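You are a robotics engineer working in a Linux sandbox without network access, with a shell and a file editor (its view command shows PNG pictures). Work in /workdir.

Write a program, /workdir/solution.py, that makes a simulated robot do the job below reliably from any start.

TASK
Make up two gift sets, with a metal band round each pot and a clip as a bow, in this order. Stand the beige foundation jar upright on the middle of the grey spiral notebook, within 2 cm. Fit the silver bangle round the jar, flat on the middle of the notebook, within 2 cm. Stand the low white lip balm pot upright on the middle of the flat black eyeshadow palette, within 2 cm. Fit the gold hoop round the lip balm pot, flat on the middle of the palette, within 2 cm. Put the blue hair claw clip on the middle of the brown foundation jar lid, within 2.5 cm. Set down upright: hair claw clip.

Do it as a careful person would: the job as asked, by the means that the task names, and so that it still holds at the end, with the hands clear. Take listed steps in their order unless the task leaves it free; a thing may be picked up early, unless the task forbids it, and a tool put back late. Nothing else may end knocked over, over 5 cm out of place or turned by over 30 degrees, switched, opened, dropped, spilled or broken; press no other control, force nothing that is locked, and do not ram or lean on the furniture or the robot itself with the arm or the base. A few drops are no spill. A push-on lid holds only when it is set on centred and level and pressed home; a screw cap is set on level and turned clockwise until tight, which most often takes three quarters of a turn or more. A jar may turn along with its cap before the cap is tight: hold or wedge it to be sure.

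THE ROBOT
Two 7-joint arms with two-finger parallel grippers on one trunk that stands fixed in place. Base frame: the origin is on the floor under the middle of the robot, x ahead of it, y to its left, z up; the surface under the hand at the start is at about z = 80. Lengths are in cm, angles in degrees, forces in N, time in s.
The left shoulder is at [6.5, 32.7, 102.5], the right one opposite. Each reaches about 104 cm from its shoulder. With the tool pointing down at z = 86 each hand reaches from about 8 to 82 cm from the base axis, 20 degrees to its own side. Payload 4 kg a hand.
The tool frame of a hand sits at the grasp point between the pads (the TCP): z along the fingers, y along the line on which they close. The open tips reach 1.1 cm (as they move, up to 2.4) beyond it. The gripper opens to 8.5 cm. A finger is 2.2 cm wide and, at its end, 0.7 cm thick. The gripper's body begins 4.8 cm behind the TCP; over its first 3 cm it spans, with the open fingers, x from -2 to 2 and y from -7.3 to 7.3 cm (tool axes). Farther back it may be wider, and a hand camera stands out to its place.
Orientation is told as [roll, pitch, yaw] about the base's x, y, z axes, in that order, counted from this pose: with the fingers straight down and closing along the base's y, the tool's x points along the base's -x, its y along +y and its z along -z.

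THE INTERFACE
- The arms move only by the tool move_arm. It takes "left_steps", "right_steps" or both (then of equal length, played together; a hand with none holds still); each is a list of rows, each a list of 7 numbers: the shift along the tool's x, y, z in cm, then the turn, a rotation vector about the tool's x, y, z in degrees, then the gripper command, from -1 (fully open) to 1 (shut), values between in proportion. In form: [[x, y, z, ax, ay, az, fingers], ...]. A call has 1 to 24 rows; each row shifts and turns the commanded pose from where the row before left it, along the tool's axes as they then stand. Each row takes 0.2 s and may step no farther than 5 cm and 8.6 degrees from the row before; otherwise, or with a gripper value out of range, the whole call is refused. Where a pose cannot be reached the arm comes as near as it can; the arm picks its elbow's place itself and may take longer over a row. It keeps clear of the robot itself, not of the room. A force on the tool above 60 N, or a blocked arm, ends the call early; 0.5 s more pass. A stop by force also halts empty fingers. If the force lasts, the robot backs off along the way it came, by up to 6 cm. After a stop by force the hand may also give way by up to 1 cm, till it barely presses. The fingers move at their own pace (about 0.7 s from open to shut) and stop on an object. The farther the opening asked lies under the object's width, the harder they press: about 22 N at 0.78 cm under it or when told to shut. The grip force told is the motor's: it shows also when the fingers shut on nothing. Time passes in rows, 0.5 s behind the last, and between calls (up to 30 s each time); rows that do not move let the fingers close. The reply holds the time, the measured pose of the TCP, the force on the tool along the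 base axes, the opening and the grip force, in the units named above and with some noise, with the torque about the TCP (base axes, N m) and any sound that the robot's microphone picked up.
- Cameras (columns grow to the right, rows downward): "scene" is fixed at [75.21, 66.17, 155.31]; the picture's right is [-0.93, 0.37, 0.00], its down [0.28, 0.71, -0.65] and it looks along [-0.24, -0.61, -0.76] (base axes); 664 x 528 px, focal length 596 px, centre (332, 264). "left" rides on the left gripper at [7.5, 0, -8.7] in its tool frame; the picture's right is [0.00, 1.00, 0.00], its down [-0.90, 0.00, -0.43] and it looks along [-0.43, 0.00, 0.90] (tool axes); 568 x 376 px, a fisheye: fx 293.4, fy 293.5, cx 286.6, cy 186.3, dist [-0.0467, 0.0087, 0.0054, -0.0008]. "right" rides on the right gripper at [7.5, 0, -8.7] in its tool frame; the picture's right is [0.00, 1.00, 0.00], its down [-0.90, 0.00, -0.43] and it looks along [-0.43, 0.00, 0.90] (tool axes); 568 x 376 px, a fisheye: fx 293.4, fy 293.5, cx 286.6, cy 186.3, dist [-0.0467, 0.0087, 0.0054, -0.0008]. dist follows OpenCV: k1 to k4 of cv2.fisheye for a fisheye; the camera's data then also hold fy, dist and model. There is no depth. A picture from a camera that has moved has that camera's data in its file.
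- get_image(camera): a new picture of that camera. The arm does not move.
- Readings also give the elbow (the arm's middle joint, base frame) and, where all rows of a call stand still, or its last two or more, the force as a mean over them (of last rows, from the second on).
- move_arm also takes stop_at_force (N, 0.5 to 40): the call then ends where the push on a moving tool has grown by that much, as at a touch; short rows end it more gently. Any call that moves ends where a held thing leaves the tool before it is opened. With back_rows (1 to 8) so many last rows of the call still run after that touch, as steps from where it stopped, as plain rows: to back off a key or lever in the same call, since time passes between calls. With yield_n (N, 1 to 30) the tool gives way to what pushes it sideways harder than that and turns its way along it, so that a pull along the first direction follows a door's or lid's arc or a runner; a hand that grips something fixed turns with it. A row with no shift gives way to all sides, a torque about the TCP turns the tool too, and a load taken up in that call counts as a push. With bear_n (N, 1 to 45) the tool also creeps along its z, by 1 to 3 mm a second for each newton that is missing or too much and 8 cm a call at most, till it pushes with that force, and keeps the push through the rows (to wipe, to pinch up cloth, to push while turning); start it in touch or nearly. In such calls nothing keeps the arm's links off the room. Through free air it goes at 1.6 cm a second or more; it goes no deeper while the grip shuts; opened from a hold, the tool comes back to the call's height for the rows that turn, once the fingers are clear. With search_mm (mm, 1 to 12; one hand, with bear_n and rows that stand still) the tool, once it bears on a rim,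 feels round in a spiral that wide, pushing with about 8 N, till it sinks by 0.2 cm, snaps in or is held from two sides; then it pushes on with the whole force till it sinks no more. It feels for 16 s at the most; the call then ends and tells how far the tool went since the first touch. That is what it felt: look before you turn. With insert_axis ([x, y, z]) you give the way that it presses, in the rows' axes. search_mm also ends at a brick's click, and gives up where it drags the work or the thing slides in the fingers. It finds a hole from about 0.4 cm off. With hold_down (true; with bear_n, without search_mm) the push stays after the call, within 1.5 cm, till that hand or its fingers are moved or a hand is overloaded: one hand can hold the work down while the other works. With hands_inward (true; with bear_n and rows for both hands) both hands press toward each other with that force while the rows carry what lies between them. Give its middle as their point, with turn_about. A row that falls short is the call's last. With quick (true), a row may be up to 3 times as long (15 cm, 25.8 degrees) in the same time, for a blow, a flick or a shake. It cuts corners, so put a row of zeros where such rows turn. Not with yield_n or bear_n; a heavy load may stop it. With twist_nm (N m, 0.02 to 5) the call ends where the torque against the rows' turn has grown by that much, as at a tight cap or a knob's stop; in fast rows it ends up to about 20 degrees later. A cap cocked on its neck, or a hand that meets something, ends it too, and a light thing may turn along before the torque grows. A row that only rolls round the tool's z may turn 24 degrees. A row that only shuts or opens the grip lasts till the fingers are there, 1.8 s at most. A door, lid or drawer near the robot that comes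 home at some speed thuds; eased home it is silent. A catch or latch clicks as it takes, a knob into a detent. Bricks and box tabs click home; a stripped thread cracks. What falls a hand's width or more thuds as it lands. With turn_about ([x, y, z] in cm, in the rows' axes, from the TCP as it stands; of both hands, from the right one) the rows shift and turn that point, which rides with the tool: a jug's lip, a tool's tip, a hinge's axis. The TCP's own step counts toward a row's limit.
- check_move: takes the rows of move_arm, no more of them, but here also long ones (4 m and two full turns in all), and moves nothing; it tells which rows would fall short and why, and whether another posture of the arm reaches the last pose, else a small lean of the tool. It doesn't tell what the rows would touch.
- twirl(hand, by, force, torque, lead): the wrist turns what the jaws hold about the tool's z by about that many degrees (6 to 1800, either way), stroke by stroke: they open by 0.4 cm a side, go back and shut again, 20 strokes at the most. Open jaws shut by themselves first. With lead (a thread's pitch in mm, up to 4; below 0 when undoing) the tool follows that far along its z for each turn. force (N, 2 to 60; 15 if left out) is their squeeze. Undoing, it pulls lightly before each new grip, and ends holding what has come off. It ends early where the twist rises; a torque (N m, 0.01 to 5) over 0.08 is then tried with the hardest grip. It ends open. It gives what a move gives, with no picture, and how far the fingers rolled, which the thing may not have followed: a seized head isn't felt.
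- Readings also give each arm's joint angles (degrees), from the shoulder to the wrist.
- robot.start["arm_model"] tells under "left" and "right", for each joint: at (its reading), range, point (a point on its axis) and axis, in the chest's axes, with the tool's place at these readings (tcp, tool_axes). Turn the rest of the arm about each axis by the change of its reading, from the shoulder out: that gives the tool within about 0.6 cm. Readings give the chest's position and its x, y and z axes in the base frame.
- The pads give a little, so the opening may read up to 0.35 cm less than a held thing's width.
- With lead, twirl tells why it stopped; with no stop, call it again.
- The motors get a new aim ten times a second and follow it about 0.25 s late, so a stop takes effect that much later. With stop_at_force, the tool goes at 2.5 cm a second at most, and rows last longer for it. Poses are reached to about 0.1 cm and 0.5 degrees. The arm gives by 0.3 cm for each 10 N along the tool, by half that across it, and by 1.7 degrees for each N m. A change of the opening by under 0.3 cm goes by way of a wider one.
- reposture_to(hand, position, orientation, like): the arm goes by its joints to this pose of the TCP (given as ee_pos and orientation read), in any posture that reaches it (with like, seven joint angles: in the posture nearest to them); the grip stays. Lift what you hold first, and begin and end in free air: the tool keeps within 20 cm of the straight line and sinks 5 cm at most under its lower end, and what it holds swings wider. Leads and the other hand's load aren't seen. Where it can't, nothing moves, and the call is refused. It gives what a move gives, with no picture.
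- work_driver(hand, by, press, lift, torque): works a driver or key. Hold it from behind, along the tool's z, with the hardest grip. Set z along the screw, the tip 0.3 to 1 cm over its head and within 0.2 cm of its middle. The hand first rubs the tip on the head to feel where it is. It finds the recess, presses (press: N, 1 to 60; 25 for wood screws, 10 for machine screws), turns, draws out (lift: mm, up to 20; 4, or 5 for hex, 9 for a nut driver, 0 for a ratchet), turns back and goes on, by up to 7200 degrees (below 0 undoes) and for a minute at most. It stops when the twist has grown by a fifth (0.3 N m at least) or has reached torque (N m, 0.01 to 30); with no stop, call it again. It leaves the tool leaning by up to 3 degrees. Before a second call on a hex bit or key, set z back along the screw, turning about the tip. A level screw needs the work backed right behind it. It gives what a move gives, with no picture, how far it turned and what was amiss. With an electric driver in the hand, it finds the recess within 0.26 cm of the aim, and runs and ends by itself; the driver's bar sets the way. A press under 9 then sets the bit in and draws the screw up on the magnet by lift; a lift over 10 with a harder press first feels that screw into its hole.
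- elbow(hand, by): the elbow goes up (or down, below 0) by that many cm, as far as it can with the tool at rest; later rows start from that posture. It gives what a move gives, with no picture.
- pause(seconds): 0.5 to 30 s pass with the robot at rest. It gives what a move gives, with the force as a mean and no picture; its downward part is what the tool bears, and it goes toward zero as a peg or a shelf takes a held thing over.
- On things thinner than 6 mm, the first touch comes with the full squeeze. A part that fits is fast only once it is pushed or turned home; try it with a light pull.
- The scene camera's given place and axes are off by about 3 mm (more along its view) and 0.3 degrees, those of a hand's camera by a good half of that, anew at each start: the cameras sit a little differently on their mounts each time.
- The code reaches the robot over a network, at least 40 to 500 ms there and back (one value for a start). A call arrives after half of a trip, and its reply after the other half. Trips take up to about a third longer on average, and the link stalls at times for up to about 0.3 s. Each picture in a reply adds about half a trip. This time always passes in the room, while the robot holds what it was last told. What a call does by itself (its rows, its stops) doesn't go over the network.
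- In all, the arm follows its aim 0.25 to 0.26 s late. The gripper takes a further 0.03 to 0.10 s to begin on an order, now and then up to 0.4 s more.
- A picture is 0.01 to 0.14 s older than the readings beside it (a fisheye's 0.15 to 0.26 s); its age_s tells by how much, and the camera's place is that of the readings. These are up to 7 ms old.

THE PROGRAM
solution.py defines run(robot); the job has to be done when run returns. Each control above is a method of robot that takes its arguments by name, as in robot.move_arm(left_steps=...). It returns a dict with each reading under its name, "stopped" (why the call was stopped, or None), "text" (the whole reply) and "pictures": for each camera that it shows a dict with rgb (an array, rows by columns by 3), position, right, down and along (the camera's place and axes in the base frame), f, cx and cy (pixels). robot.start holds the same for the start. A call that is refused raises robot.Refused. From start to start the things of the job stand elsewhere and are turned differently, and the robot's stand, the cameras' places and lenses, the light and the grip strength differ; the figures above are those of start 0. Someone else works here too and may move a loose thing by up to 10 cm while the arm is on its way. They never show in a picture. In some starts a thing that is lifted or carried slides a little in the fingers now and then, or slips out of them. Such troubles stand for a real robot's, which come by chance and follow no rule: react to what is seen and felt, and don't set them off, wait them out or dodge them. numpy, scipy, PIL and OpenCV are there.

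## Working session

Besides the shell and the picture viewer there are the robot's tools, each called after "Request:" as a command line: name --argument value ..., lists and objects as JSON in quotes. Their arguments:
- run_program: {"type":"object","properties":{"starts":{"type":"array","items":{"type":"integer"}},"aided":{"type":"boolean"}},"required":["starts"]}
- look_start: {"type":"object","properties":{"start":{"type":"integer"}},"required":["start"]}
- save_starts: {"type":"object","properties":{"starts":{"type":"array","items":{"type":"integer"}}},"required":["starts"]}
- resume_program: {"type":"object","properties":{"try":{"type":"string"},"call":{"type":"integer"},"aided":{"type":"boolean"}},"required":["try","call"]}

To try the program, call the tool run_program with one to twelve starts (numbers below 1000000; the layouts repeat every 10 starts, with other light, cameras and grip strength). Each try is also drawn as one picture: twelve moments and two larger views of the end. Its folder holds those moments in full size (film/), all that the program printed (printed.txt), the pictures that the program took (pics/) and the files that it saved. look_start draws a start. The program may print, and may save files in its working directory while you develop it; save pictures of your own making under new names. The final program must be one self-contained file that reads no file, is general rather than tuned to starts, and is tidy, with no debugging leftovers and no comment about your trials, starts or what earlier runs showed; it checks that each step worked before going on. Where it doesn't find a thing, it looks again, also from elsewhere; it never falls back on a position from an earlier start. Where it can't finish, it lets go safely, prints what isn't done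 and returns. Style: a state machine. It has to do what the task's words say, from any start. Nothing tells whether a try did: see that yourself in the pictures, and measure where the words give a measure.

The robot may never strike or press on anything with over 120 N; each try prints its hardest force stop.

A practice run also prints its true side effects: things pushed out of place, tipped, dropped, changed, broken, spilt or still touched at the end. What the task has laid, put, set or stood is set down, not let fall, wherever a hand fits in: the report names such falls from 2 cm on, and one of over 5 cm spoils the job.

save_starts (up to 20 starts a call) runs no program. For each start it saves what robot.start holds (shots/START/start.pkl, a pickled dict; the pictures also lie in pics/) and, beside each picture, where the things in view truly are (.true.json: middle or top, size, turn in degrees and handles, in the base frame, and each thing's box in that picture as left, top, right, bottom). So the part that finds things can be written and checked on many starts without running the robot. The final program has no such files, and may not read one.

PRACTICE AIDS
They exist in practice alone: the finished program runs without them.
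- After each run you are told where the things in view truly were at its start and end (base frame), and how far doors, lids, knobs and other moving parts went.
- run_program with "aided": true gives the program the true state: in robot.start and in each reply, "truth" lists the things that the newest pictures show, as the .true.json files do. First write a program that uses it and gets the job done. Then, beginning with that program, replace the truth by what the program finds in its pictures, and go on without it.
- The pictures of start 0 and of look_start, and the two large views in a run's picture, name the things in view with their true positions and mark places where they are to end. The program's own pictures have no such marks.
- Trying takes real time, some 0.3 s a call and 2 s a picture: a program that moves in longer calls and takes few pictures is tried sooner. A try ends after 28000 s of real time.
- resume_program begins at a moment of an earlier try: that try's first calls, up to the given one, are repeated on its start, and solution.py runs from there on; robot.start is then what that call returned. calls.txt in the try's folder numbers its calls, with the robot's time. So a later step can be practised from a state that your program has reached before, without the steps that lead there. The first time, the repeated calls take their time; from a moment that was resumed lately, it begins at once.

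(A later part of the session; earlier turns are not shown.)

```bash
cd /workdir/dev; wc -l src/*; cat build.sh; cat src/a_base.py
```

```text
  235 src/a_base.py
  204 src/b_see.py
  335 src/c_world.py
  463 src/d_job.py
   60 src/z_tail.py
 1297 total
#!/bin/bash
# build.sh [dev]  -> /workdir/solution.py ; always refreshes dev/sol.py (no tail)
cd /workdir/dev
cat src/a_base.py src/b_see.py src/c_world.py src/d_job.py > sol.py
if [ "$1" = dev ]; then cat sol.py src/z_tail.py > ../solution.py; elif [ "$1" = final ]; then cp sol.py ../solution.py; fi
"""Makes up two gift sets: each a pot on a flat base with a metal band round it, and a clip.

The left arm does the work. Its hand camera finds the table, maps what stands on it and finds
the things of the job. A state machine then takes each step through finding, gripping, carrying,
putting and checking. Lengths are in cm, angles in degrees, places in the robot's base frame.
"""
import copy
import itertools
from collections import Counter, namedtuple
from enum import Enum, auto

import cv2
import numpy as np
from scipy import ndimage, sparse
from scipy.spatial.transform import Rotation

UP = np.array([0.0, 0.0, 1.0])
TABLE = 80.0


# ---------------------------------------------------------------------------- geometry

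def ramp(x, low, high):
    """0 at low, 1 at high, straight in between and flat beyond."""
    return np.clip((x - low) / (high - low), 0, 1)


def sin(angle):
    return np.sin(np.radians(angle))


def cos(angle):
    return np.cos(np.radians(angle))


def toward(heading):
    return np.array([cos(heading), sin(heading), 0.0])


def bearing(vector):
    return np.degrees(np.arctan2(vector[..., 1], vector[..., 0]))


def apart(a, b):
    """The distance between points as seen from above."""
    return np.linalg.norm((a - b)[..., :2], axis=-1)


def at_height(point, z):
    return np.array([point[0], point[1], z])


def lattice(centre, half, step, axes=np.eye(3)):
    """A grid of points round centre, in the plane of the first two rows of axes."""
    a, b = (np.arange(-round(h / step), round(h / step) + 1) * step
            for h in np.broadcast_to(half, 2))
    return (centre + a[:, None, None] * axes[0] + b[None, :, None] * axes[1]).astype(np.float32)


def box_points(box, step):
    """Points on the faces of a box (x0, x1, y0, y1, z0, z1)."""
    low, high = np.array(box[::2]), np.array(box[1::2])
    lines = [np.linspace(a, b, int(np.ceil((b - a) / step)) + 1) for a, b in zip(low, high)]
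    points = np.stack(np.meshgrid(*lines, indexing='ij'), -1).reshape(-1, 3)
    return points[((points == low) | (points == high)).any(1)]


# ---------------------------------------------------------------------------- the things
# A colour is told from a pixel's lightness and its red and blue excess over green.

def maroon(light, red, blue):
    return (ramp(red, 0.08, 0.25) * ramp(light, 0.65, 0.45) * ramp(blue, -0.25, -0.1)
            * ramp(blue - 0.4 * red, 0.08, 0.0))


def white(light, red, blue):
    return ramp(light, 0.6, 0.8) * ramp(np.hypot(red, blue), 0.14, 0.07)


def pale_blue(light, red, blue):
    return (ramp(blue, 0.06, 0.13) * ramp(red - 0.1 * blue, 0.03, -0.01)
            * ramp(red, -0.14, -0.09) * ramp(light, 0.2, 0.3))


def slate(light, red, blue):
    return (ramp(blue - red, 0.01, 0.045) * ramp(blue - red, 0.25, 0.17) * ramp(red, 0.04, 0.01)
            * ramp(light, 0.25, 0.35) * ramp(light, 0.92, 0.82))


def black(light, red, blue):
    return ramp(light, 0.5, 0.28) * ramp(np.hypot(red, blue), 0.25, 0.12)


def gold(light, red, blue):
    return ramp(red - blue, 0.06, 0.25) * ramp(blue, -0.02, -0.08)


def silver(light, red, blue):
    return ramp(np.hypot(red, blue), 0.14, 0.07) * ramp(light, 0.97, 0.85)


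# face: the height of the outline that is seen; blind: the share of an outline's score that does
# not hang on colour (for glare); sure: the least score of a sighting; rim: what sticks out round
# the outline.
Looks = namedtuple('Looks', 'colour face blind sure rim', defaults=[0.0])
# opening: of the fingers before the grip; depth: of the grip behind the fingertips;
# gap: between the fingertips and what the thing stands on; tilts: of the hand, best first.
Grip = namedtuple('Grip', 'opening depth gap tilts')


class Thing(namedtuple('Thing', 'name form length width height looks grip', defaults=[None])):
    """A thing of the job. Its place is the middle of its foot; its length lies along its yaw."""

    @property
    def round(self):
        return self.form in ('pot', 'band')

    @property
    def radius(self):
        return self.width / 2 if self.round else np.hypot(self.length, self.width) / 2

    def outside(self, offsets, yaw):
        """How far points, given from the middle, lie outside the outline."""
        x, y = offsets[..., 0], offsets[..., 1]
        if self.round:
            return np.hypot(x, y) - self.radius
        return np.maximum(abs(x * cos(yaw) + y * sin(yaw)) - self.length / 2,
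                          abs(y * cos(yaw) - x * sin(yaw)) - self.width / 2)

    def hull(self, yaw):
        """Points round the foot and the top, given from the middle of the foot."""
        rays = np.array([toward(angle) for angle in range(0, 360, 10)])
        if self.round:
            foot = rays * self.radius
        else:
            scale = np.maximum(abs(rays @ toward(yaw)) / self.length,
                               abs(rays @ toward(yaw + 90)) / self.width)
            foot = rays / (2 * scale[:, None])
        return np.vstack([foot, foot + self.height * UP])


NOTEBOOK = Thing('spiral notebook', 'mat', 22.2, 17.1, 1.1, Looks(slate, 1.1, 0.2, 0.3, 1.1))
PALETTE = Thing('eyeshadow palette', 'mat', 11.0, 7.0, 1.5, Looks(black, 1.4, 0.2, 0.22, 0.2))
JAR = Thing('foundation jar', 'pot', 4.7, 4.7, 6.0, Looks(maroon, 5.9, 0.5, 0.3),
            Grip(6.0, 1.9, 1.8, (32, 38, 26, 20, 44)))
POT = Thing('lip balm pot', 'pot', 4.5, 4.5, 2.6, Looks(white, 2.5, 0.0, 0.28),
            Grip(5.6, 1.1, 0.35, (38, 32, 26, 20, 44)))
BANGLE = Thing('bangle', 'band', 7.4, 7.4, 0.5, Looks(silver, 0.25, 0.75, 0.28),
               Grip(8.5, 0.0, 0.0, (0, 5, 10, 15, 20, 25, 30, 35, 40)))
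HOOP = Thing('hoop', 'band', 6.0, 6.0, 0.3, Looks(gold, 0.15, 0.4, 0.25),
             Grip(7.2, 0.0, 0.0, (0, 5, 10, 15, 20, 25, 30, 35, 40)))
CLIP = Thing('hair claw clip', 'clip', 4.1, 2.4, 3.2, Looks(pale_blue, 2.0, 0.0, 0.38),
             Grip(4.2, 1.2, 0.3, (15, 22, 8, 30, 38)))
THINGS = (NOTEBOOK, PALETTE, BANGLE, HOOP, JAR, CLIP, POT)

# host: what the thing goes on or round; seat: what it rests on; within: of the seat's middle.
Step = namedtuple('Step', 'thing host seat within words')
STEPS = (Step(JAR, NOTEBOOK, NOTEBOOK, 1.4, 'stand the foundation jar on the notebook'),
         Step(BANGLE, JAR, NOTEBOOK, 1.7, 'fit the bangle round the jar'),
         Step(POT, PALETTE, PALETTE, 1.4, 'stand the lip balm pot on the palette'),
         Step(HOOP, POT, PALETTE, 1.7, 'fit the hoop round the lip balm pot'),
         Step(CLIP, JAR, JAR, 1.5, 'put the hair claw clip on the lid of the jar'))

Place = namedtuple('Place', 'foot yaw score', defaults=[0.0, 0.0])


# ---------------------------------------------------------------------------- the hand

SHOULDER = np.array([6.5, 32.7, 102.5])
UPPER_ARM, FOREARM, WRIST_TO_TCP = 42.1, 31.4, 31.0
FARTHEST = 92
WIDEST = 8.5
CAMERA = np.array([7.5, 0.0, -8.7])
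PALM = (-1.9, 1.9, -2.6, 2.6, -9.0, -4.8)
BULK = ((-3.8, 3.8, -3.8, 3.8, -14.0, -8.5), (-4.5, 4.5, -4.5, 4.5, -36.0, -14.0),
        (-5.4, -3.2, -1.5, 1.5, -12.2, -8.5), (3.7, 9.8, -1.3, 1.3, -11.8, -8.4),
        (3.7, 8.0, -4.5, 4.5, -16.5, -13.7))


def tip_depth(opening):
    """How far the fingertips reach beyond the TCP; they swing forward as they shut."""
    return np.sqrt(5.75 ** 2 - (opening / 2 - 0.55) ** 2) - 3.32


def finger_boxes(opening):
    y, z = opening / 2, tip_depth(opening)
    one = [(-1.1, 1.1, y, y + 0.85, z - 1.9, z),
           (-1.1, 1.1, y, y + 1.3, z - 3.8, z - 1.9),
           (-1.9, 1.9, y + 0.4, y + 3.1, z - 5.6, z - 3.8),
           (-1.9, 1.9, 0.5 * y + 1.0, max(y + 3.1, 6.3), -9.0, z - 5.6)]
    return one + [(x0, x1, -y1, -y0, z0, z1) for x0, x1, y0, y1, z0, z1 in one] + [PALM]


def hand_points(opening):
    """Points all over the hand, its camera and the wrist, in the tool frame."""
    return np.vstack([box_points(box, 0.6) for box in finger_boxes(opening)]
                     + [box_points(box, 1.1) for box in BULK])


class Stance(namedtuple('Stance', 'position heading tilt')):
    """A pose of the hand: the fingers point down, tilted toward the heading, camera in front."""

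    @property
    def axes(self):
        ahead = toward(self.heading)
        x = cos(self.tilt) * ahead + sin(self.tilt) * UP
        z = sin(self.tilt) * ahead - cos(self.tilt) * UP
        return np.column_stack([x, np.cross(z, x), z])

    @classmethod
    def bringing(cls, offset, point, heading, tilt):
        """The stance that brings a point of the tool frame to a point of the room."""
        return cls(point - cls(None, heading, tilt).axes @ offset, heading, tilt)

    def moved(self, by):
        return self._replace(position=self.position + by)

    def backed(self, back, up):
        return self.moved(up * UP - back * toward(self.heading))

    def placed(self, points):
        return self.position + points @ self.axes.T

    def strain(self):
        """A cost for being near the end of the reach or of the wrist's range."""
        along = self.axes[:, 2]
        line = self.position - WRIST_TO_TCP * along - SHOULDER
        span = np.linalg.norm(line, axis=-1)
        corner = (FOREARM ** 2 + span ** 2 - UPPER_ARM ** 2) / (2 * FOREARM * span)
        slope = np.degrees(np.arcsin(line[..., 2] / span) - np.arccos(np.clip(corner, -1, 1)))
        turn = self.heading - bearing(line)
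        bend = np.degrees(np.arccos(cos(slope) * cos(turn) * sin(self.tilt)
                                    - sin(slope) * cos(self.tilt)))
        return (ramp(span, 68, 71.5) + 20 * np.maximum(span - 71.5, 0) + 20 * ramp(span, 31, 26)
                + ramp(bend, 25, 5) + 20 * ramp(bend, 100, 115) + 20 * ramp(abs(turn), 120, 160))
```

```bash
cd /workdir/dev; cat src/b_see.py
```

```text
# ---------------------------------------------------------------------------- seeing

def blur(image, sigma):
    return cv2.GaussianBlur(image, (0, 0), sigma)


def shades(rgb):
    light = rgb.mean(-1)
    red, blue = ((rgb[..., k] - rgb[..., 1]) / (light + 0.03) for k in (0, 2))
    return light, red, blue


def colour_cast(pixels, level):
    """The camera's tint, from the bright and nearly grey pixels of a picture of the table."""
    light = pixels.mean(1)
    plain = (pixels.max(1) < 0.98) & (light > 0.8 * level) & (np.ptp(pixels, 1) < 0.15 * light)
    return np.median(pixels[plain] / light[plain, None], 0) if plain.sum() > 1000 else np.ones(3)


class View:
    """A white-balanced picture of the hand camera; `clear` marks what nothing known hides."""

    def __init__(self, picture, stance, opening, cast):
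        self.stance, self.opening = stance, opening
        self.origin = np.array(picture['position'], np.float32)
        self.axes = np.array([picture[key] for key in ('right', 'down', 'along')], np.float32)
        self.focal = np.array([picture['f'], picture['fy']], np.float32)
        self.centre = np.array([picture['cx'], picture['cy']], np.float32)
        self.distortion = [float(k) for k in picture['dist']]
        rgb = np.asarray(picture['rgb'], np.float32) / 255
        rows, columns = np.indices(rgb.shape[:2])
        self.clear = np.hypot(columns - self.centre[0], rows - self.centre[1]) < self.focal[0]
        fingers = [stance.placed(box_points(box, 1.0)) for box in finger_boxes(opening)]
        self.clear = self.without(fingers).clear
        pixels = rgb[self.clear]
        level = np.percentile(pixels.mean(1), 90)
        self.cast = colour_cast(pixels, level) if cast is None else cast
        balanced = np.minimum(rgb / (self.cast * level), 1).astype(np.float32)
        self.rgb = np.where(rgb > 0.98, balanced.max(-1, keepdims=True), balanced)

    def pixel(self, points):
        rays = (np.asarray(points, np.float32) - self.origin) @ self.axes.T
        off_axis = np.hypot(rays[..., 0], rays[..., 1]) + 1e-6
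        angle = np.minimum(np.arctan2(off_axis, rays[..., 2]), 1.5)
        square, (k1, k2, k3, k4) = angle * angle, self.distortion
        bent = angle * (1 + square * (k1 + square * (k2 + square * (k3 + square * k4))))
        return self.centre + self.focal * rays[..., :2] * (bent / off_axis)[..., None]

    def sample(self, image, points):
        pixels = self.pixel(points)
        return cv2.remap(image.astype(np.float32), pixels[..., 0], pixels[..., 1], cv2.INTER_LINEAR)

    def without(self, shapes):
        """This view with convex shapes, each given by points, masked out."""
        hidden = np.zeros(self.clear.shape, np.uint8)
        for shape in shapes:
            outline = cv2.convexHull(np.round(self.pixel(shape)).astype(np.int32))
            cv2.fillConvexPoly(hidden, outline, 1)
        view = copy.copy(self)
        view.clear = self.clear & (cv2.dilate(hidden, np.ones((7, 7), np.uint8)) == 0)
        return view

    def correct(self, offset):
        """Shifts the camera on its mount by an offset in the tool frame."""
        self.origin = (self.origin + self.stance.axes @ offset).astype(np.float32)

    def bare_table(self, strict=False):
        """The pixels of large, even, white patches; if strict, of the largest alone."""
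        light, red, blue = shades(blur(self.rgb, 0.8))
        dimmest, steepest = (0.68, 0.012) if strict else (0.62, 0.03)
        mask = (self.clear & (light > dimmest) & (np.hypot(red, blue) < 0.06)
                & (np.hypot(*np.gradient(light)) < steepest))
        labels, _ = ndimage.label(ndimage.binary_opening(mask, np.ones((3, 3))))
        areas = np.bincount(labels.ravel())
        areas[0] = 0
        return (areas >= max(300, areas.max() if strict else 0))[labels]


def camera_offset(views):
    """How the camera sits off its given place, from where it shows the fingers' edges."""
    across_sight = np.array([[0.79, 0, 0.61], [0, 1, 0]])
    offsets = lattice(np.zeros(3), 0.5, 0.02, across_sight).reshape(-1, 1, 3)
    contrast = 0
    for view in views:
        y, z = view.opening / 2, tip_depth(view.opening)
        edges = []
        for side in (1, -1):
            edges += [(x, side * y, z, 0, -side, 0) for x in np.linspace(-0.9, 0.6, 6)]
            edges += [(-1.1, side * y, z - d, 0, -side, 0) for d in np.linspace(0.4, 2.5, 4)]
            edges += [(1.1, side * (y + d), z - 0.2, 1, 0, 0) for d in np.linspace(0.2, 0.6, 6)]
        points, outward = np.hsplit(np.array(edges), 2)
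        beside, finger = (view.sample(view.rgb.mean(-1), view.stance.placed(points + d - offsets))
                          for d in (0.05 * outward, -0.05 * outward))
        contrast = contrast + np.maximum(beside - finger, 0).mean(1)
    weights = np.maximum(contrast - 0.93 * contrast.max(), 0)
    return weights @ offsets[:, 0] / weights.sum()


def evidence(views, points, step, colour):
    """What views show on a lattice: two fields of edge direction, the colour, and what is seen."""
    total = np.zeros(points.shape[:2] + (4,), np.float32)
    for view in views:
        distance = np.linalg.norm(points - view.origin, axis=-1)
        clear = (view.sample(view.clear, points) > 0.99).astype(np.float32)
        weight = cv2.erode(clear, np.ones((3, 3))) * (30 / distance) ** 2
        if not weight.any():
            continue
        grain = float(np.median(distance[weight > 0]) / view.focal[0])
        image = view.sample(blur(view.rgb, max(0.5, 0.4 * step / grain)), points)
        sigma = max(grain / step, 0.7)
        gx, gy = np.gradient(blur(image, sigma), axis=(0, 1))
        straight, slanted, energy = (blur(product.sum(-1), 0.7) for product in
                                     (gx * gx - gy * gy, 2 * gx * gy, gx * gx + gy * gy))
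        size = 2 * round(2.5 * sigma) + 1
        energy = cv2.dilate(energy, np.ones((size, size))) + 3 * (0.008 / sigma) ** 2
        fields = (straight / energy, slanted / energy, colour(*shades(image)), clear)
        total += np.dstack(fields) * weight[..., None]
    return [total[..., k] / (total[..., 3] + 1e-6) for k in range(4)]


def match(thing, fields, step, yaw):
    """For each point of a lattice, how well the evidence fits the thing with its middle there."""
    straight, slanted, colour, seen = fields
    distance = thing.outside(lattice(np.zeros(3), thing.radius + 1.3, step), yaw)
    nx, ny = np.gradient(distance / step)

    def line(at):
        return np.exp(-0.5 * ((distance - at) / (0.6 * step)) ** 2)

    def total(field, kernel):
        return cv2.filter2D(field, -1, kernel.astype(np.float32), borderType=cv2.BORDER_CONSTANT)

    def count(kernel):
        return np.maximum(total(seen, kernel), 0.4 * kernel.sum())

    if thing.form == 'band':
        wire = thing.height
        rim = line(0.04) + line(-wire - 0.04)
        inner, outer = line(-wire / 2), line(0.5) + line(-wire - 0.5)
    else:
        rim, inner, outer = line(0), distance < 0, (distance > 0.2) & (distance < 1.2)
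    inside, outside = (total(colour, kernel) / count(kernel) for kernel in (inner, outer))
    if thing.form == 'clip':
        return inside - outside
    edge = total(straight, rim * (nx * nx - ny * ny)) + total(slanted, rim * 2 * nx * ny)
    edge, blind = edge / count(rim), thing.looks.blind
    if thing.form == 'band':
        return edge * (blind + (1 - blind) * ramp(inside - outside, 0, 0.5))
    return edge * (blind + (1 - blind) * inside) + 0.2 * (inside - outside)


def best_match(thing, views, centre, half, step, yaws, allowed=None, axes=np.eye(3)):
    """The place, within half of centre in the plane of axes, at which the thing fits best."""
    border = int((thing.radius + 1.3) / step)
    feet = lattice(centre, half + border * step, step, axes)
    valid = np.pad(np.ones(np.array(feet.shape[:2]) - 2 * border, bool), border)
    if allowed:
        valid &= allowed(feet)
    best = Place(centre, yaws[0], -1.0)
    if not valid.any():
        return best
    crop = tuple(slice(span.start - border, span.stop + border)
                 for span in ndimage.find_objects(valid.astype(int))[0])
    feet, valid = feet[crop], valid[crop]
    face = (thing.looks.face * axes[2]).astype(np.float32)
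    fields = evidence(views, feet + face, step, thing.looks.colour)
    for yaw in yaws:
        scores = np.where(valid, match(thing, fields, step, yaw), -1)
        peak = np.unravel_index(scores.argmax(), scores.shape)
        if scores[peak] > best.score:
            best = Place(feet[peak].astype(float), yaw, float(scores[peak]))
    return best


def locate(thing, views, centre, half, allowed=None, yaw=None):
    """Finds a thing that stands at the height of centre: first coarsely, then finely."""
    coarse, fine, turn = {'mat': (0.5, 0.15, 5), 'clip': (0.3, 0.06, 15)}.get(thing.form,
                                                                             (0.15, 0.05, 0))
    if thing.round:
        yaws, nudges = [yaw or 0], np.zeros(1)
    else:
        yaws = np.arange(0, 180, turn) if yaw is None else yaw + turn * np.arange(-2, 3)
        nudges = turn * np.linspace(-0.8, 0.8, 9)
    rough = best_match(thing, views, centre, half, coarse, yaws, allowed)
    if rough.score <= 0:
        return rough
    return best_match(thing, views, rough.foot, 2 * coarse, fine, rough.yaw + nudges)


def clasp_direction(band, views, foot):
    """The direction from a band's middle to the one spot where its wire looks different."""
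    rays = np.array([toward(angle) for angle in range(0, 360, 2)])
    radii = band.radius - band.height / 2 + np.linspace(-1, 1, 15) * (band.height / 2 + 0.15)
    points = foot + band.looks.face * UP + rays[:, None] * radii[:, None]
    oddness = 0
    for view in views:
        strip = view.sample(view.rgb, points)
        before, after = (strip - np.roll(strip, shift, 0) for shift in (6, -6))
        odd = np.maximum(np.minimum(before, after), 0) - np.minimum(np.maximum(before, after), 0)
        clear = ndimage.minimum_filter1d(view.sample(view.clear, points).min(1), 13, mode='wrap')
        oddness = oddness + ndimage.uniform_filter1d(odd.mean((1, 2)), 3, mode='wrap') * clear
    return 2.0 * np.argmax(oddness)
```

```bash
cd /workdir/dev; cat src/c_world.py
```

```text
# ---------------------------------------------------------------------------- the table

CELL = 0.4
GRID = lattice(np.array([65.0, 15.0, TABLE]), (50, 60), CELL)
UNKNOWN = TABLE + 45
CLEARANCE = 1.2
MARGINS = np.array([0.0, 0.4, 0.8, 1.2, 2.0])
MARGIN_WEIGHTS = np.array([1.0, 0.4, 0.15, 0.06, 0.02])


def cell(points):
    index = np.round((points[..., :2] - GRID[0, 0, :2]) / CELL).astype(np.int32)
    return tuple(np.clip(index[..., k], 0, GRID.shape[k] - 1) for k in (0, 1))


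def widened(heights, margin):
    reach = round(margin / CELL)
    disc = np.hypot(*np.mgrid[-reach:reach + 1, -reach:reach + 1]) <= reach + 0.3
    return cv2.dilate(heights, disc.astype(np.uint8))


class Table:
    """The table top as a rectangle; `heading` points from its front edge to its back."""

    def __init__(self, views):
        bare = np.any([view.sample(view.bare_table(strict=True), GRID) > 0.9 for view in views], 0)
        labels, patches = ndimage.label(widened(bare.astype(np.uint8), 4))
        if not patches:
            raise Setback('no table is in sight')
        points = GRID[bare & (labels == 1 + np.argmax(np.bincount(labels[bare])[1:]))]

        def front_length(heading):
            depth = (points - SHOULDER) @ toward(heading)
            front = np.percentile(depth, 0.2)
            return np.sum(depth < front + 1) * (front > 15)

        self.heading = max(np.arange(-90, 90, 0.5), key=front_length)
        self.axes = np.array([toward(self.heading + 90), toward(self.heading)])
        self.low, self.high = np.percentile(points @ self.axes.T, (0.1, 99.9), 0)

    def point(self, along, back):
        """The point so far from the right end and so far behind the front edge."""
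        return (self.low + (along, back)) @ self.axes + TABLE * UP

    def inset(self, points):
        """How far points lie inside the edges."""
        spots = points @ self.axes.T
        return np.minimum(spots - self.low, self.high - spots).min(-1)

    def open_air(self, points):
        """Whether points lie on the robot's side of the table or close beside its ends."""
        back = points @ self.axes[1]
        inset = self.inset(points)
        return (back < self.low[1] + 1) | ((inset < 1) & (inset > -8) & (back < self.high[1] - 4))


class World:
    """What is known: the table, how high its clutter may stand, and where the things are."""

    def __init__(self, table):
        self.table = table
        self.clutter = np.where(table.open_air(GRID), TABLE, UNKNOWN).astype(np.float32)
        self.places = {}

    def carve(self, view):
        """Lowers the clutter wherever the view sees past it to the bare table."""
        cells = np.argwhere((self.clutter > TABLE) & (self.table.inset(GRID) > 0))
        levels = np.arange(0, min(36, view.origin[2] - TABLE - 5), 0.5, dtype=np.float32)
        points = GRID[tuple(cells.T)][:, None] + levels[:, None] * UP.astype(np.float32)
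        stretch = (view.origin[2] - TABLE) / (view.origin[2] - points[..., 2:])
        hits = view.origin + (points - view.origin) * stretch
        bare = view.bare_table()
        free = np.vstack([view.sample(bare, part) for part in np.array_split(points, 4)]) > 0.5
        free &= self.table.inset(hits) > 0
        lowest = np.where(free.any(1), TABLE + levels[free.argmax(1)], UNKNOWN)
        self.clutter[tuple(cells.T)] = np.minimum(self.clutter[tuple(cells.T)], lowest)

    def outside(self, thing, points):
        place = self.places[thing]
        return thing.outside(points - place.foot, place.yaw)

    def note(self, thing, place):
        self.places[thing] = place
        self.clutter[self.outside(thing, GRID) < thing.looks.rim + 0.7] = TABLE

    def top(self, thing):
        return self.places[thing].foot + thing.height * UP

    def hull(self, thing):
        place = self.places[thing]
        return place.foot + thing.hull(place.yaw)

    def heights(self, without=()):
        """The height of all that stands about, but for the things named."""
        clutter = ndimage.grey_opening(self.clutter, 3)
        heights = np.where(clutter > TABLE + 1, clutter + 0.5, clutter)
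        tall = widened(np.where(clutter > TABLE + 12, clutter + 3, TABLE).astype(np.float32), 0.8)
        heights = np.maximum(heights, tall)
        for thing in set(self.places) - set(without):
            covered = self.outside(thing, GRID) < thing.looks.rim + 0.05
            heights[covered] = np.maximum(heights[covered], self.top(thing)[2])
        return heights.astype(np.float32)

    def crowding(self, without=()):
        """A cost function for points that reach into things or into the margins round them."""
        heights = self.heights(without)
        layers = np.dstack([widened(heights, margin) for margin in MARGINS])

        def cost(points):
            depth = np.clip(layers[cell(points)] - points[:, 2:] - 0.1, 0, 1)
            return np.sqrt(depth.sum(0)) @ MARGIN_WEIGHTS

        return cost

    # -- finding

    def seats(self, thing):
        """The heights at which a thing may stand, each with a test for where it may."""
        others = [other for other in self.places if other is not thing]

        def on_table(points):
            free = (self.table.inset(points) > 0) & (apart(points, SHOULDER) < FARTHEST)
            for other in others:
                free &= self.outside(other, points) > 0
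            return free

        yield TABLE, on_table
        for other in others:
            if thing.form != 'mat' and (other.form == 'mat' or (other, thing) == (JAR, CLIP)):
                yield self.top(other)[2], lambda points, seat=other: self.outside(seat, points) < 0

    def unhidden(self, thing, views):
        """The views without the solid things that may stand before this one."""
        top = self.top(thing)[2] if thing in self.places else TABLE + thing.height
        solids = [self.hull(other) for other in self.places
                  if other is not thing and other.form in ('pot', 'clip')
                  and self.top(other)[2] > top and (other, thing) != (JAR, CLIP)]
        return [view.without(solids) for view in views]

    def search(self, thing, views, centre, half):
        """Notes the best sighting of a thing round centre, if it is good enough."""
        views = self.unhidden(thing, views)
        best = max((locate(thing, views, at_height(centre, z), half, allowed)
                    for z, allowed in self.seats(thing)), key=lambda place: place.score)
        return self.accept(thing, best, thing.looks.sure)

    def confirm(self, thing, views):
        """Notes the exact place of a thing, if it still is about where it was."""
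        last, views = self.places[thing], self.unhidden(thing, views)
        place = locate(thing, views, last.foot, 1.2, yaw=last.yaw)
        if thing.form == 'mat':
            # A mat that has been shifted along an edge still half fits its old place.
            shifted = locate(thing, views, last.foot, 11, lambda feet: self.table.inset(feet) > 1)
            if shifted.score > max(1.3 * place.score, thing.looks.sure):
                place = shifted
        if place.score < min(thing.looks.sure, last.score):
            # A faint sighting tells that the thing is there, but not exactly where.
            return place.score >= 0.7 * thing.looks.sure
        return self.accept(thing, place, 0.7 * thing.looks.sure)

    def accept(self, thing, place, least):
        if place.score >= least:
            self.note(thing, place)
        return place.score >= least

    def track(self, thing, views):
        """Finds a thing where it was or, given views from several places, near there."""
        return self.confirm(thing, views) or (
            len(views) > 1 and self.search(thing, views, self.places[thing].foot, 14))

    def done(self, step):
        if not all(thing in self.places for thing in (step.thing, step.host, step.seat)):
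            return False
        foot, middle = self.places[step.thing].foot, self.top(step.seat)
        return (abs(foot[2] - middle[2]) < 0.1 and apart(foot, middle) < step.within
                and apart(foot, self.top(step.host)) < step.within)

    # -- planning

    def viewpoint(self, point, height, opening, heading, used):
        """A free stance from which the camera looks down on a point, away from the used places."""
        crowding, heights, hand = self.crowding(), self.heights(), hand_points(opening)
        ahead = bearing(point - SHOULDER)

        def cost(stance):
            camera = stance.placed(CAMERA)
            sight = np.linspace(at_height(point, point[2] + 7), camera, 30)
            return (5 * crowding(stance.moved(-2 * UP).placed(hand)) + stance.strain()
                    + 3 * np.any(heights[cell(sight)] > sight[:, 2])
                    + 0.05 * abs(apart(camera, point) - 3) + 0.004 * abs(stance.heading - heading)
                    + sum(2 * ramp(apart(camera, other), 9, 3) for other in used))

        return min((Stance.bringing(CAMERA, point + height * UP - back * toward(ahead + turn),
                                    ahead + turn, tilt)
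                    for turn in range(-75, 76, 15) for tilt in (30, 40) for back in (3, 8, 14, 22)),
                   key=cost)

    def grasp(self, thing, goal, heading=None):
        """The best stance in which to grip a thing and take it to goal, and its cost."""
        place, grip = self.places[thing], thing.grip
        crowding, hand = self.crowding([thing]), hand_points(grip.opening)
        ahead = bearing(place.foot - SHOULDER)
        wanted = ahead if heading is None else heading
        # A band is gripped across two flats of its twelve-sided wire, a clip across its jaws.
        first, pitch = {'band': (place.yaw + 15, 30), 'clip': (place.yaw, 180)}.get(thing.form, (0, 5))
        headings = ahead + (first - ahead) % pitch + np.arange(-180, 180, pitch)
        at_goal = {tilt: min(grasp_stance(thing, goal, bearing(goal - SHOULDER) + turn, tilt)
                             .moved(2 * UP).strain() for turn in range(-60, 61, 30))
                   for tilt in grip.tilts}

        def cost(stance):
            return (crowding(stance.placed(hand)) + stance.strain() + stance.moved(4 * UP).strain()
                    + at_goal[stance.tilt] + 0.1 * grip.tilts.index(stance.tilt)
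                    + 0.003 * abs(stance.heading - wanted))

        best = min((grasp_stance(thing, place.foot, heading, tilt)
                    for heading in headings for tilt in grip.tilts), key=cost)
        return best, cost(best)

    def setting(self, hold, foot, entry, heading, without):
        """The best stance in which to set the held thing's foot down at a point.

        entry: how far back and how far up the hand stands before.
        """
        crowding, hand = self.crowding(without), hand_points(hold.thing.grip.opening)
        ahead = bearing(foot - SHOULDER)

        def cost(stance):
            return 0.003 * abs(stance.heading - heading) + sum(
                crowding(pose.placed(hand)) + pose.strain() for pose in (stance, stance.backed(*entry)))

        return min((Stance.bringing(hold.foot, foot, ahead + turn, hold.tilt)
                    for turn in range(-120, 121, 5)), key=cost)

    def free_spot(self, thing, near):
        """A roomy point of the table, close to near."""
        bare = (self.heights([thing]) <= TABLE) & (self.table.inset(GRID) > 0)
        room = ndimage.distance_transform_edt(bare) * CELL - thing.radius
        cost = (apart(GRID, near) + 100 * ramp(room, 4, 0)
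                + 5 * np.maximum(apart(GRID, SHOULDER) - 68, 0))
        return GRID[np.unravel_index(cost.argmin(), cost.shape)].astype(float)

    def route(self, start, goal, body, load=None):
        """Stances from above start to above goal, over the low things and round the tall ones.

        body: points of the hand and its load in the tool frame. A load is kept just above the
        table, and taken round things rather than over them, so that it could not fall far.
        """
        heights = self.heights([load])
        tall = heights > TABLE + 20
        layers = np.dstack([widened(np.where(kind, heights, TABLE), margin)
                            for kind in (~tall, tall) for margin in (0.4, 2.0)])
        ends = np.column_stack(cell(np.array([start.position, goal.position])))
        low = np.maximum(ends.min(0) - 36, 0)
        window = tuple(slice(a, b, 2) for a, b in zip(low, ends.max(0) + 37))
        spots, inset = GRID[window], self.table.inset(GRID[window])
        turns = int(np.ceil(np.abs(np.subtract(goal[1:], start[1:])).max() / 8))
        attitudes = np.linspace(start[1:], goal[1:], turns + 1)
        spare = np.outer(np.arange(1, 4 if load else 1), (np.copysign(8, goal[1] - start[1]), 0))
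        attitudes = np.vstack([attitudes[0] - spare[::-1], attitudes, attitudes[-1] + spare])
        levels, prices, grazes = [], [], []
        for heading, tilt in attitudes:
            narrow, wide, tall_narrow, tall_wide = lowest_levels(
                layers, window, body @ Stance(None, heading, tilt).axes.T)
            if load:
                level = narrow + CLEARANCE
                price = (1.5 * (narrow - narrow.min()) + 0.15 * (wide - narrow)
                         + 3 * ramp(inset, 6, 0) + 30 * ramp(inset, 0.3, -1.2))
            else:
                lowest = min(start.position[2], goal.position[2])
                level = np.maximum(np.minimum(wide, narrow + 3) + CLEARANCE, lowest)
                price = 0.2 * np.maximum(wide - lowest, 0)
            strain = Stance(np.dstack([spots[..., :2], level]), heading, tilt).strain()
            levels.append(level)
            grazes.append(tall_narrow > level)
            prices.append(1 + price + strain + 10 * (tall_wide > level) + 300 * grazes[-1])
        levels, (first, last) = np.array(levels), (ends - low) // 2
        nodes = cheapest_path(np.array(prices), levels, (len(spare), *first),
                              (len(spare) + turns, *last))
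        if np.array(grazes)[tuple(nodes[3:-3].T)].any():
            raise Setback('there is no free way for the hand')
        way = [start] + [Stance(spots[i, j], *attitudes[k]) for k, i, j in nodes[1:-1]] + [goal]
        along = ndimage.maximum_filter1d(levels[tuple(nodes.T)], 5, mode='nearest')
        way = [stance._replace(position=at_height(stance.position, z))
               for stance, z in zip(way, np.append(along, along[-1]))]
        return way[:-1:2] + way[-1:]


def grasp_stance(thing, foot, heading, tilt):
    """The stance in which the open fingers stand ready to shut on a thing."""
    grip, tip = thing.grip, tip_depth(thing.width)
    if thing.form == 'band':
        # Only the lower corners of tilted fingertips reach down to the wire.
        middle = np.clip(0.08 * cos(tilt) / max(sin(tilt), 0.01), 0.3, 1.1) - 1.1
        stance = Stance.bringing(np.array([middle, 0, tip]), foot, heading, tilt)
        tip = tip_depth(grip.opening)
    else:
        stance = Stance.bringing(np.array([0, 0, tip - grip.depth]), foot, heading, tilt)
    z = foot[2] + grip.gap + tip * cos(tilt) + 1.1 * sin(tilt)
    return stance._replace(position=at_height(stance.position, z))


def lowest_levels(layers, window, points):
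    """For each layer of heights, how low points, given from a cell of the window, may come."""
    points = points[np.argsort(points[:, 2])]
    offsets, lowest = np.unique(np.round(points[:, :2] / CELL).astype(int), axis=0,
                                return_index=True)
    border = abs(offsets).max()
    padded = np.pad(layers, ((border, border), (border, border), (0, 0)), mode='edge')
    levels = np.zeros_like(layers[window])
    for (i, j), z in zip(offsets + border, points[lowest, 2].astype(np.float32)):
        shifted = padded[i:i + layers.shape[0], j:j + layers.shape[1]]
        np.maximum(levels, shifted[window] - z, out=levels)
    return np.moveaxis(levels, -1, 0)


def cheapest_path(prices, levels, first, last):
    """The indices of the cheapest way through a lattice of (attitude, x, y) nodes."""
    index = np.arange(prices.size).reshape(prices.shape)
    edges = []
    for move in itertools.product((-1, 0, 1), repeat=3):
        here, there = (tuple(slice(max(0, sign * m), n + min(0, sign * m))
                             for m, n in zip(move, prices.shape)) for sign in (-1, 1))
        cost = (np.linalg.norm(move) * (prices[here] + prices[there]) / 2
                + abs(levels[here] - levels[there]))
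        edges.append([cost.ravel(), index[here].ravel(), index[there].ravel()])
    costs, sources, targets = map(np.concatenate, zip(*edges))
    graph = sparse.csr_matrix((costs, (sources, targets)), (index.size, index.size))
    _, before = sparse.csgraph.dijkstra(graph, indices=index[first], return_predecessors=True)
    nodes = [index[last]]
    while nodes[-1] != index[first]:
        nodes.append(before[nodes[-1]])
    return np.column_stack(np.unravel_index(nodes[::-1], prices.shape))
```

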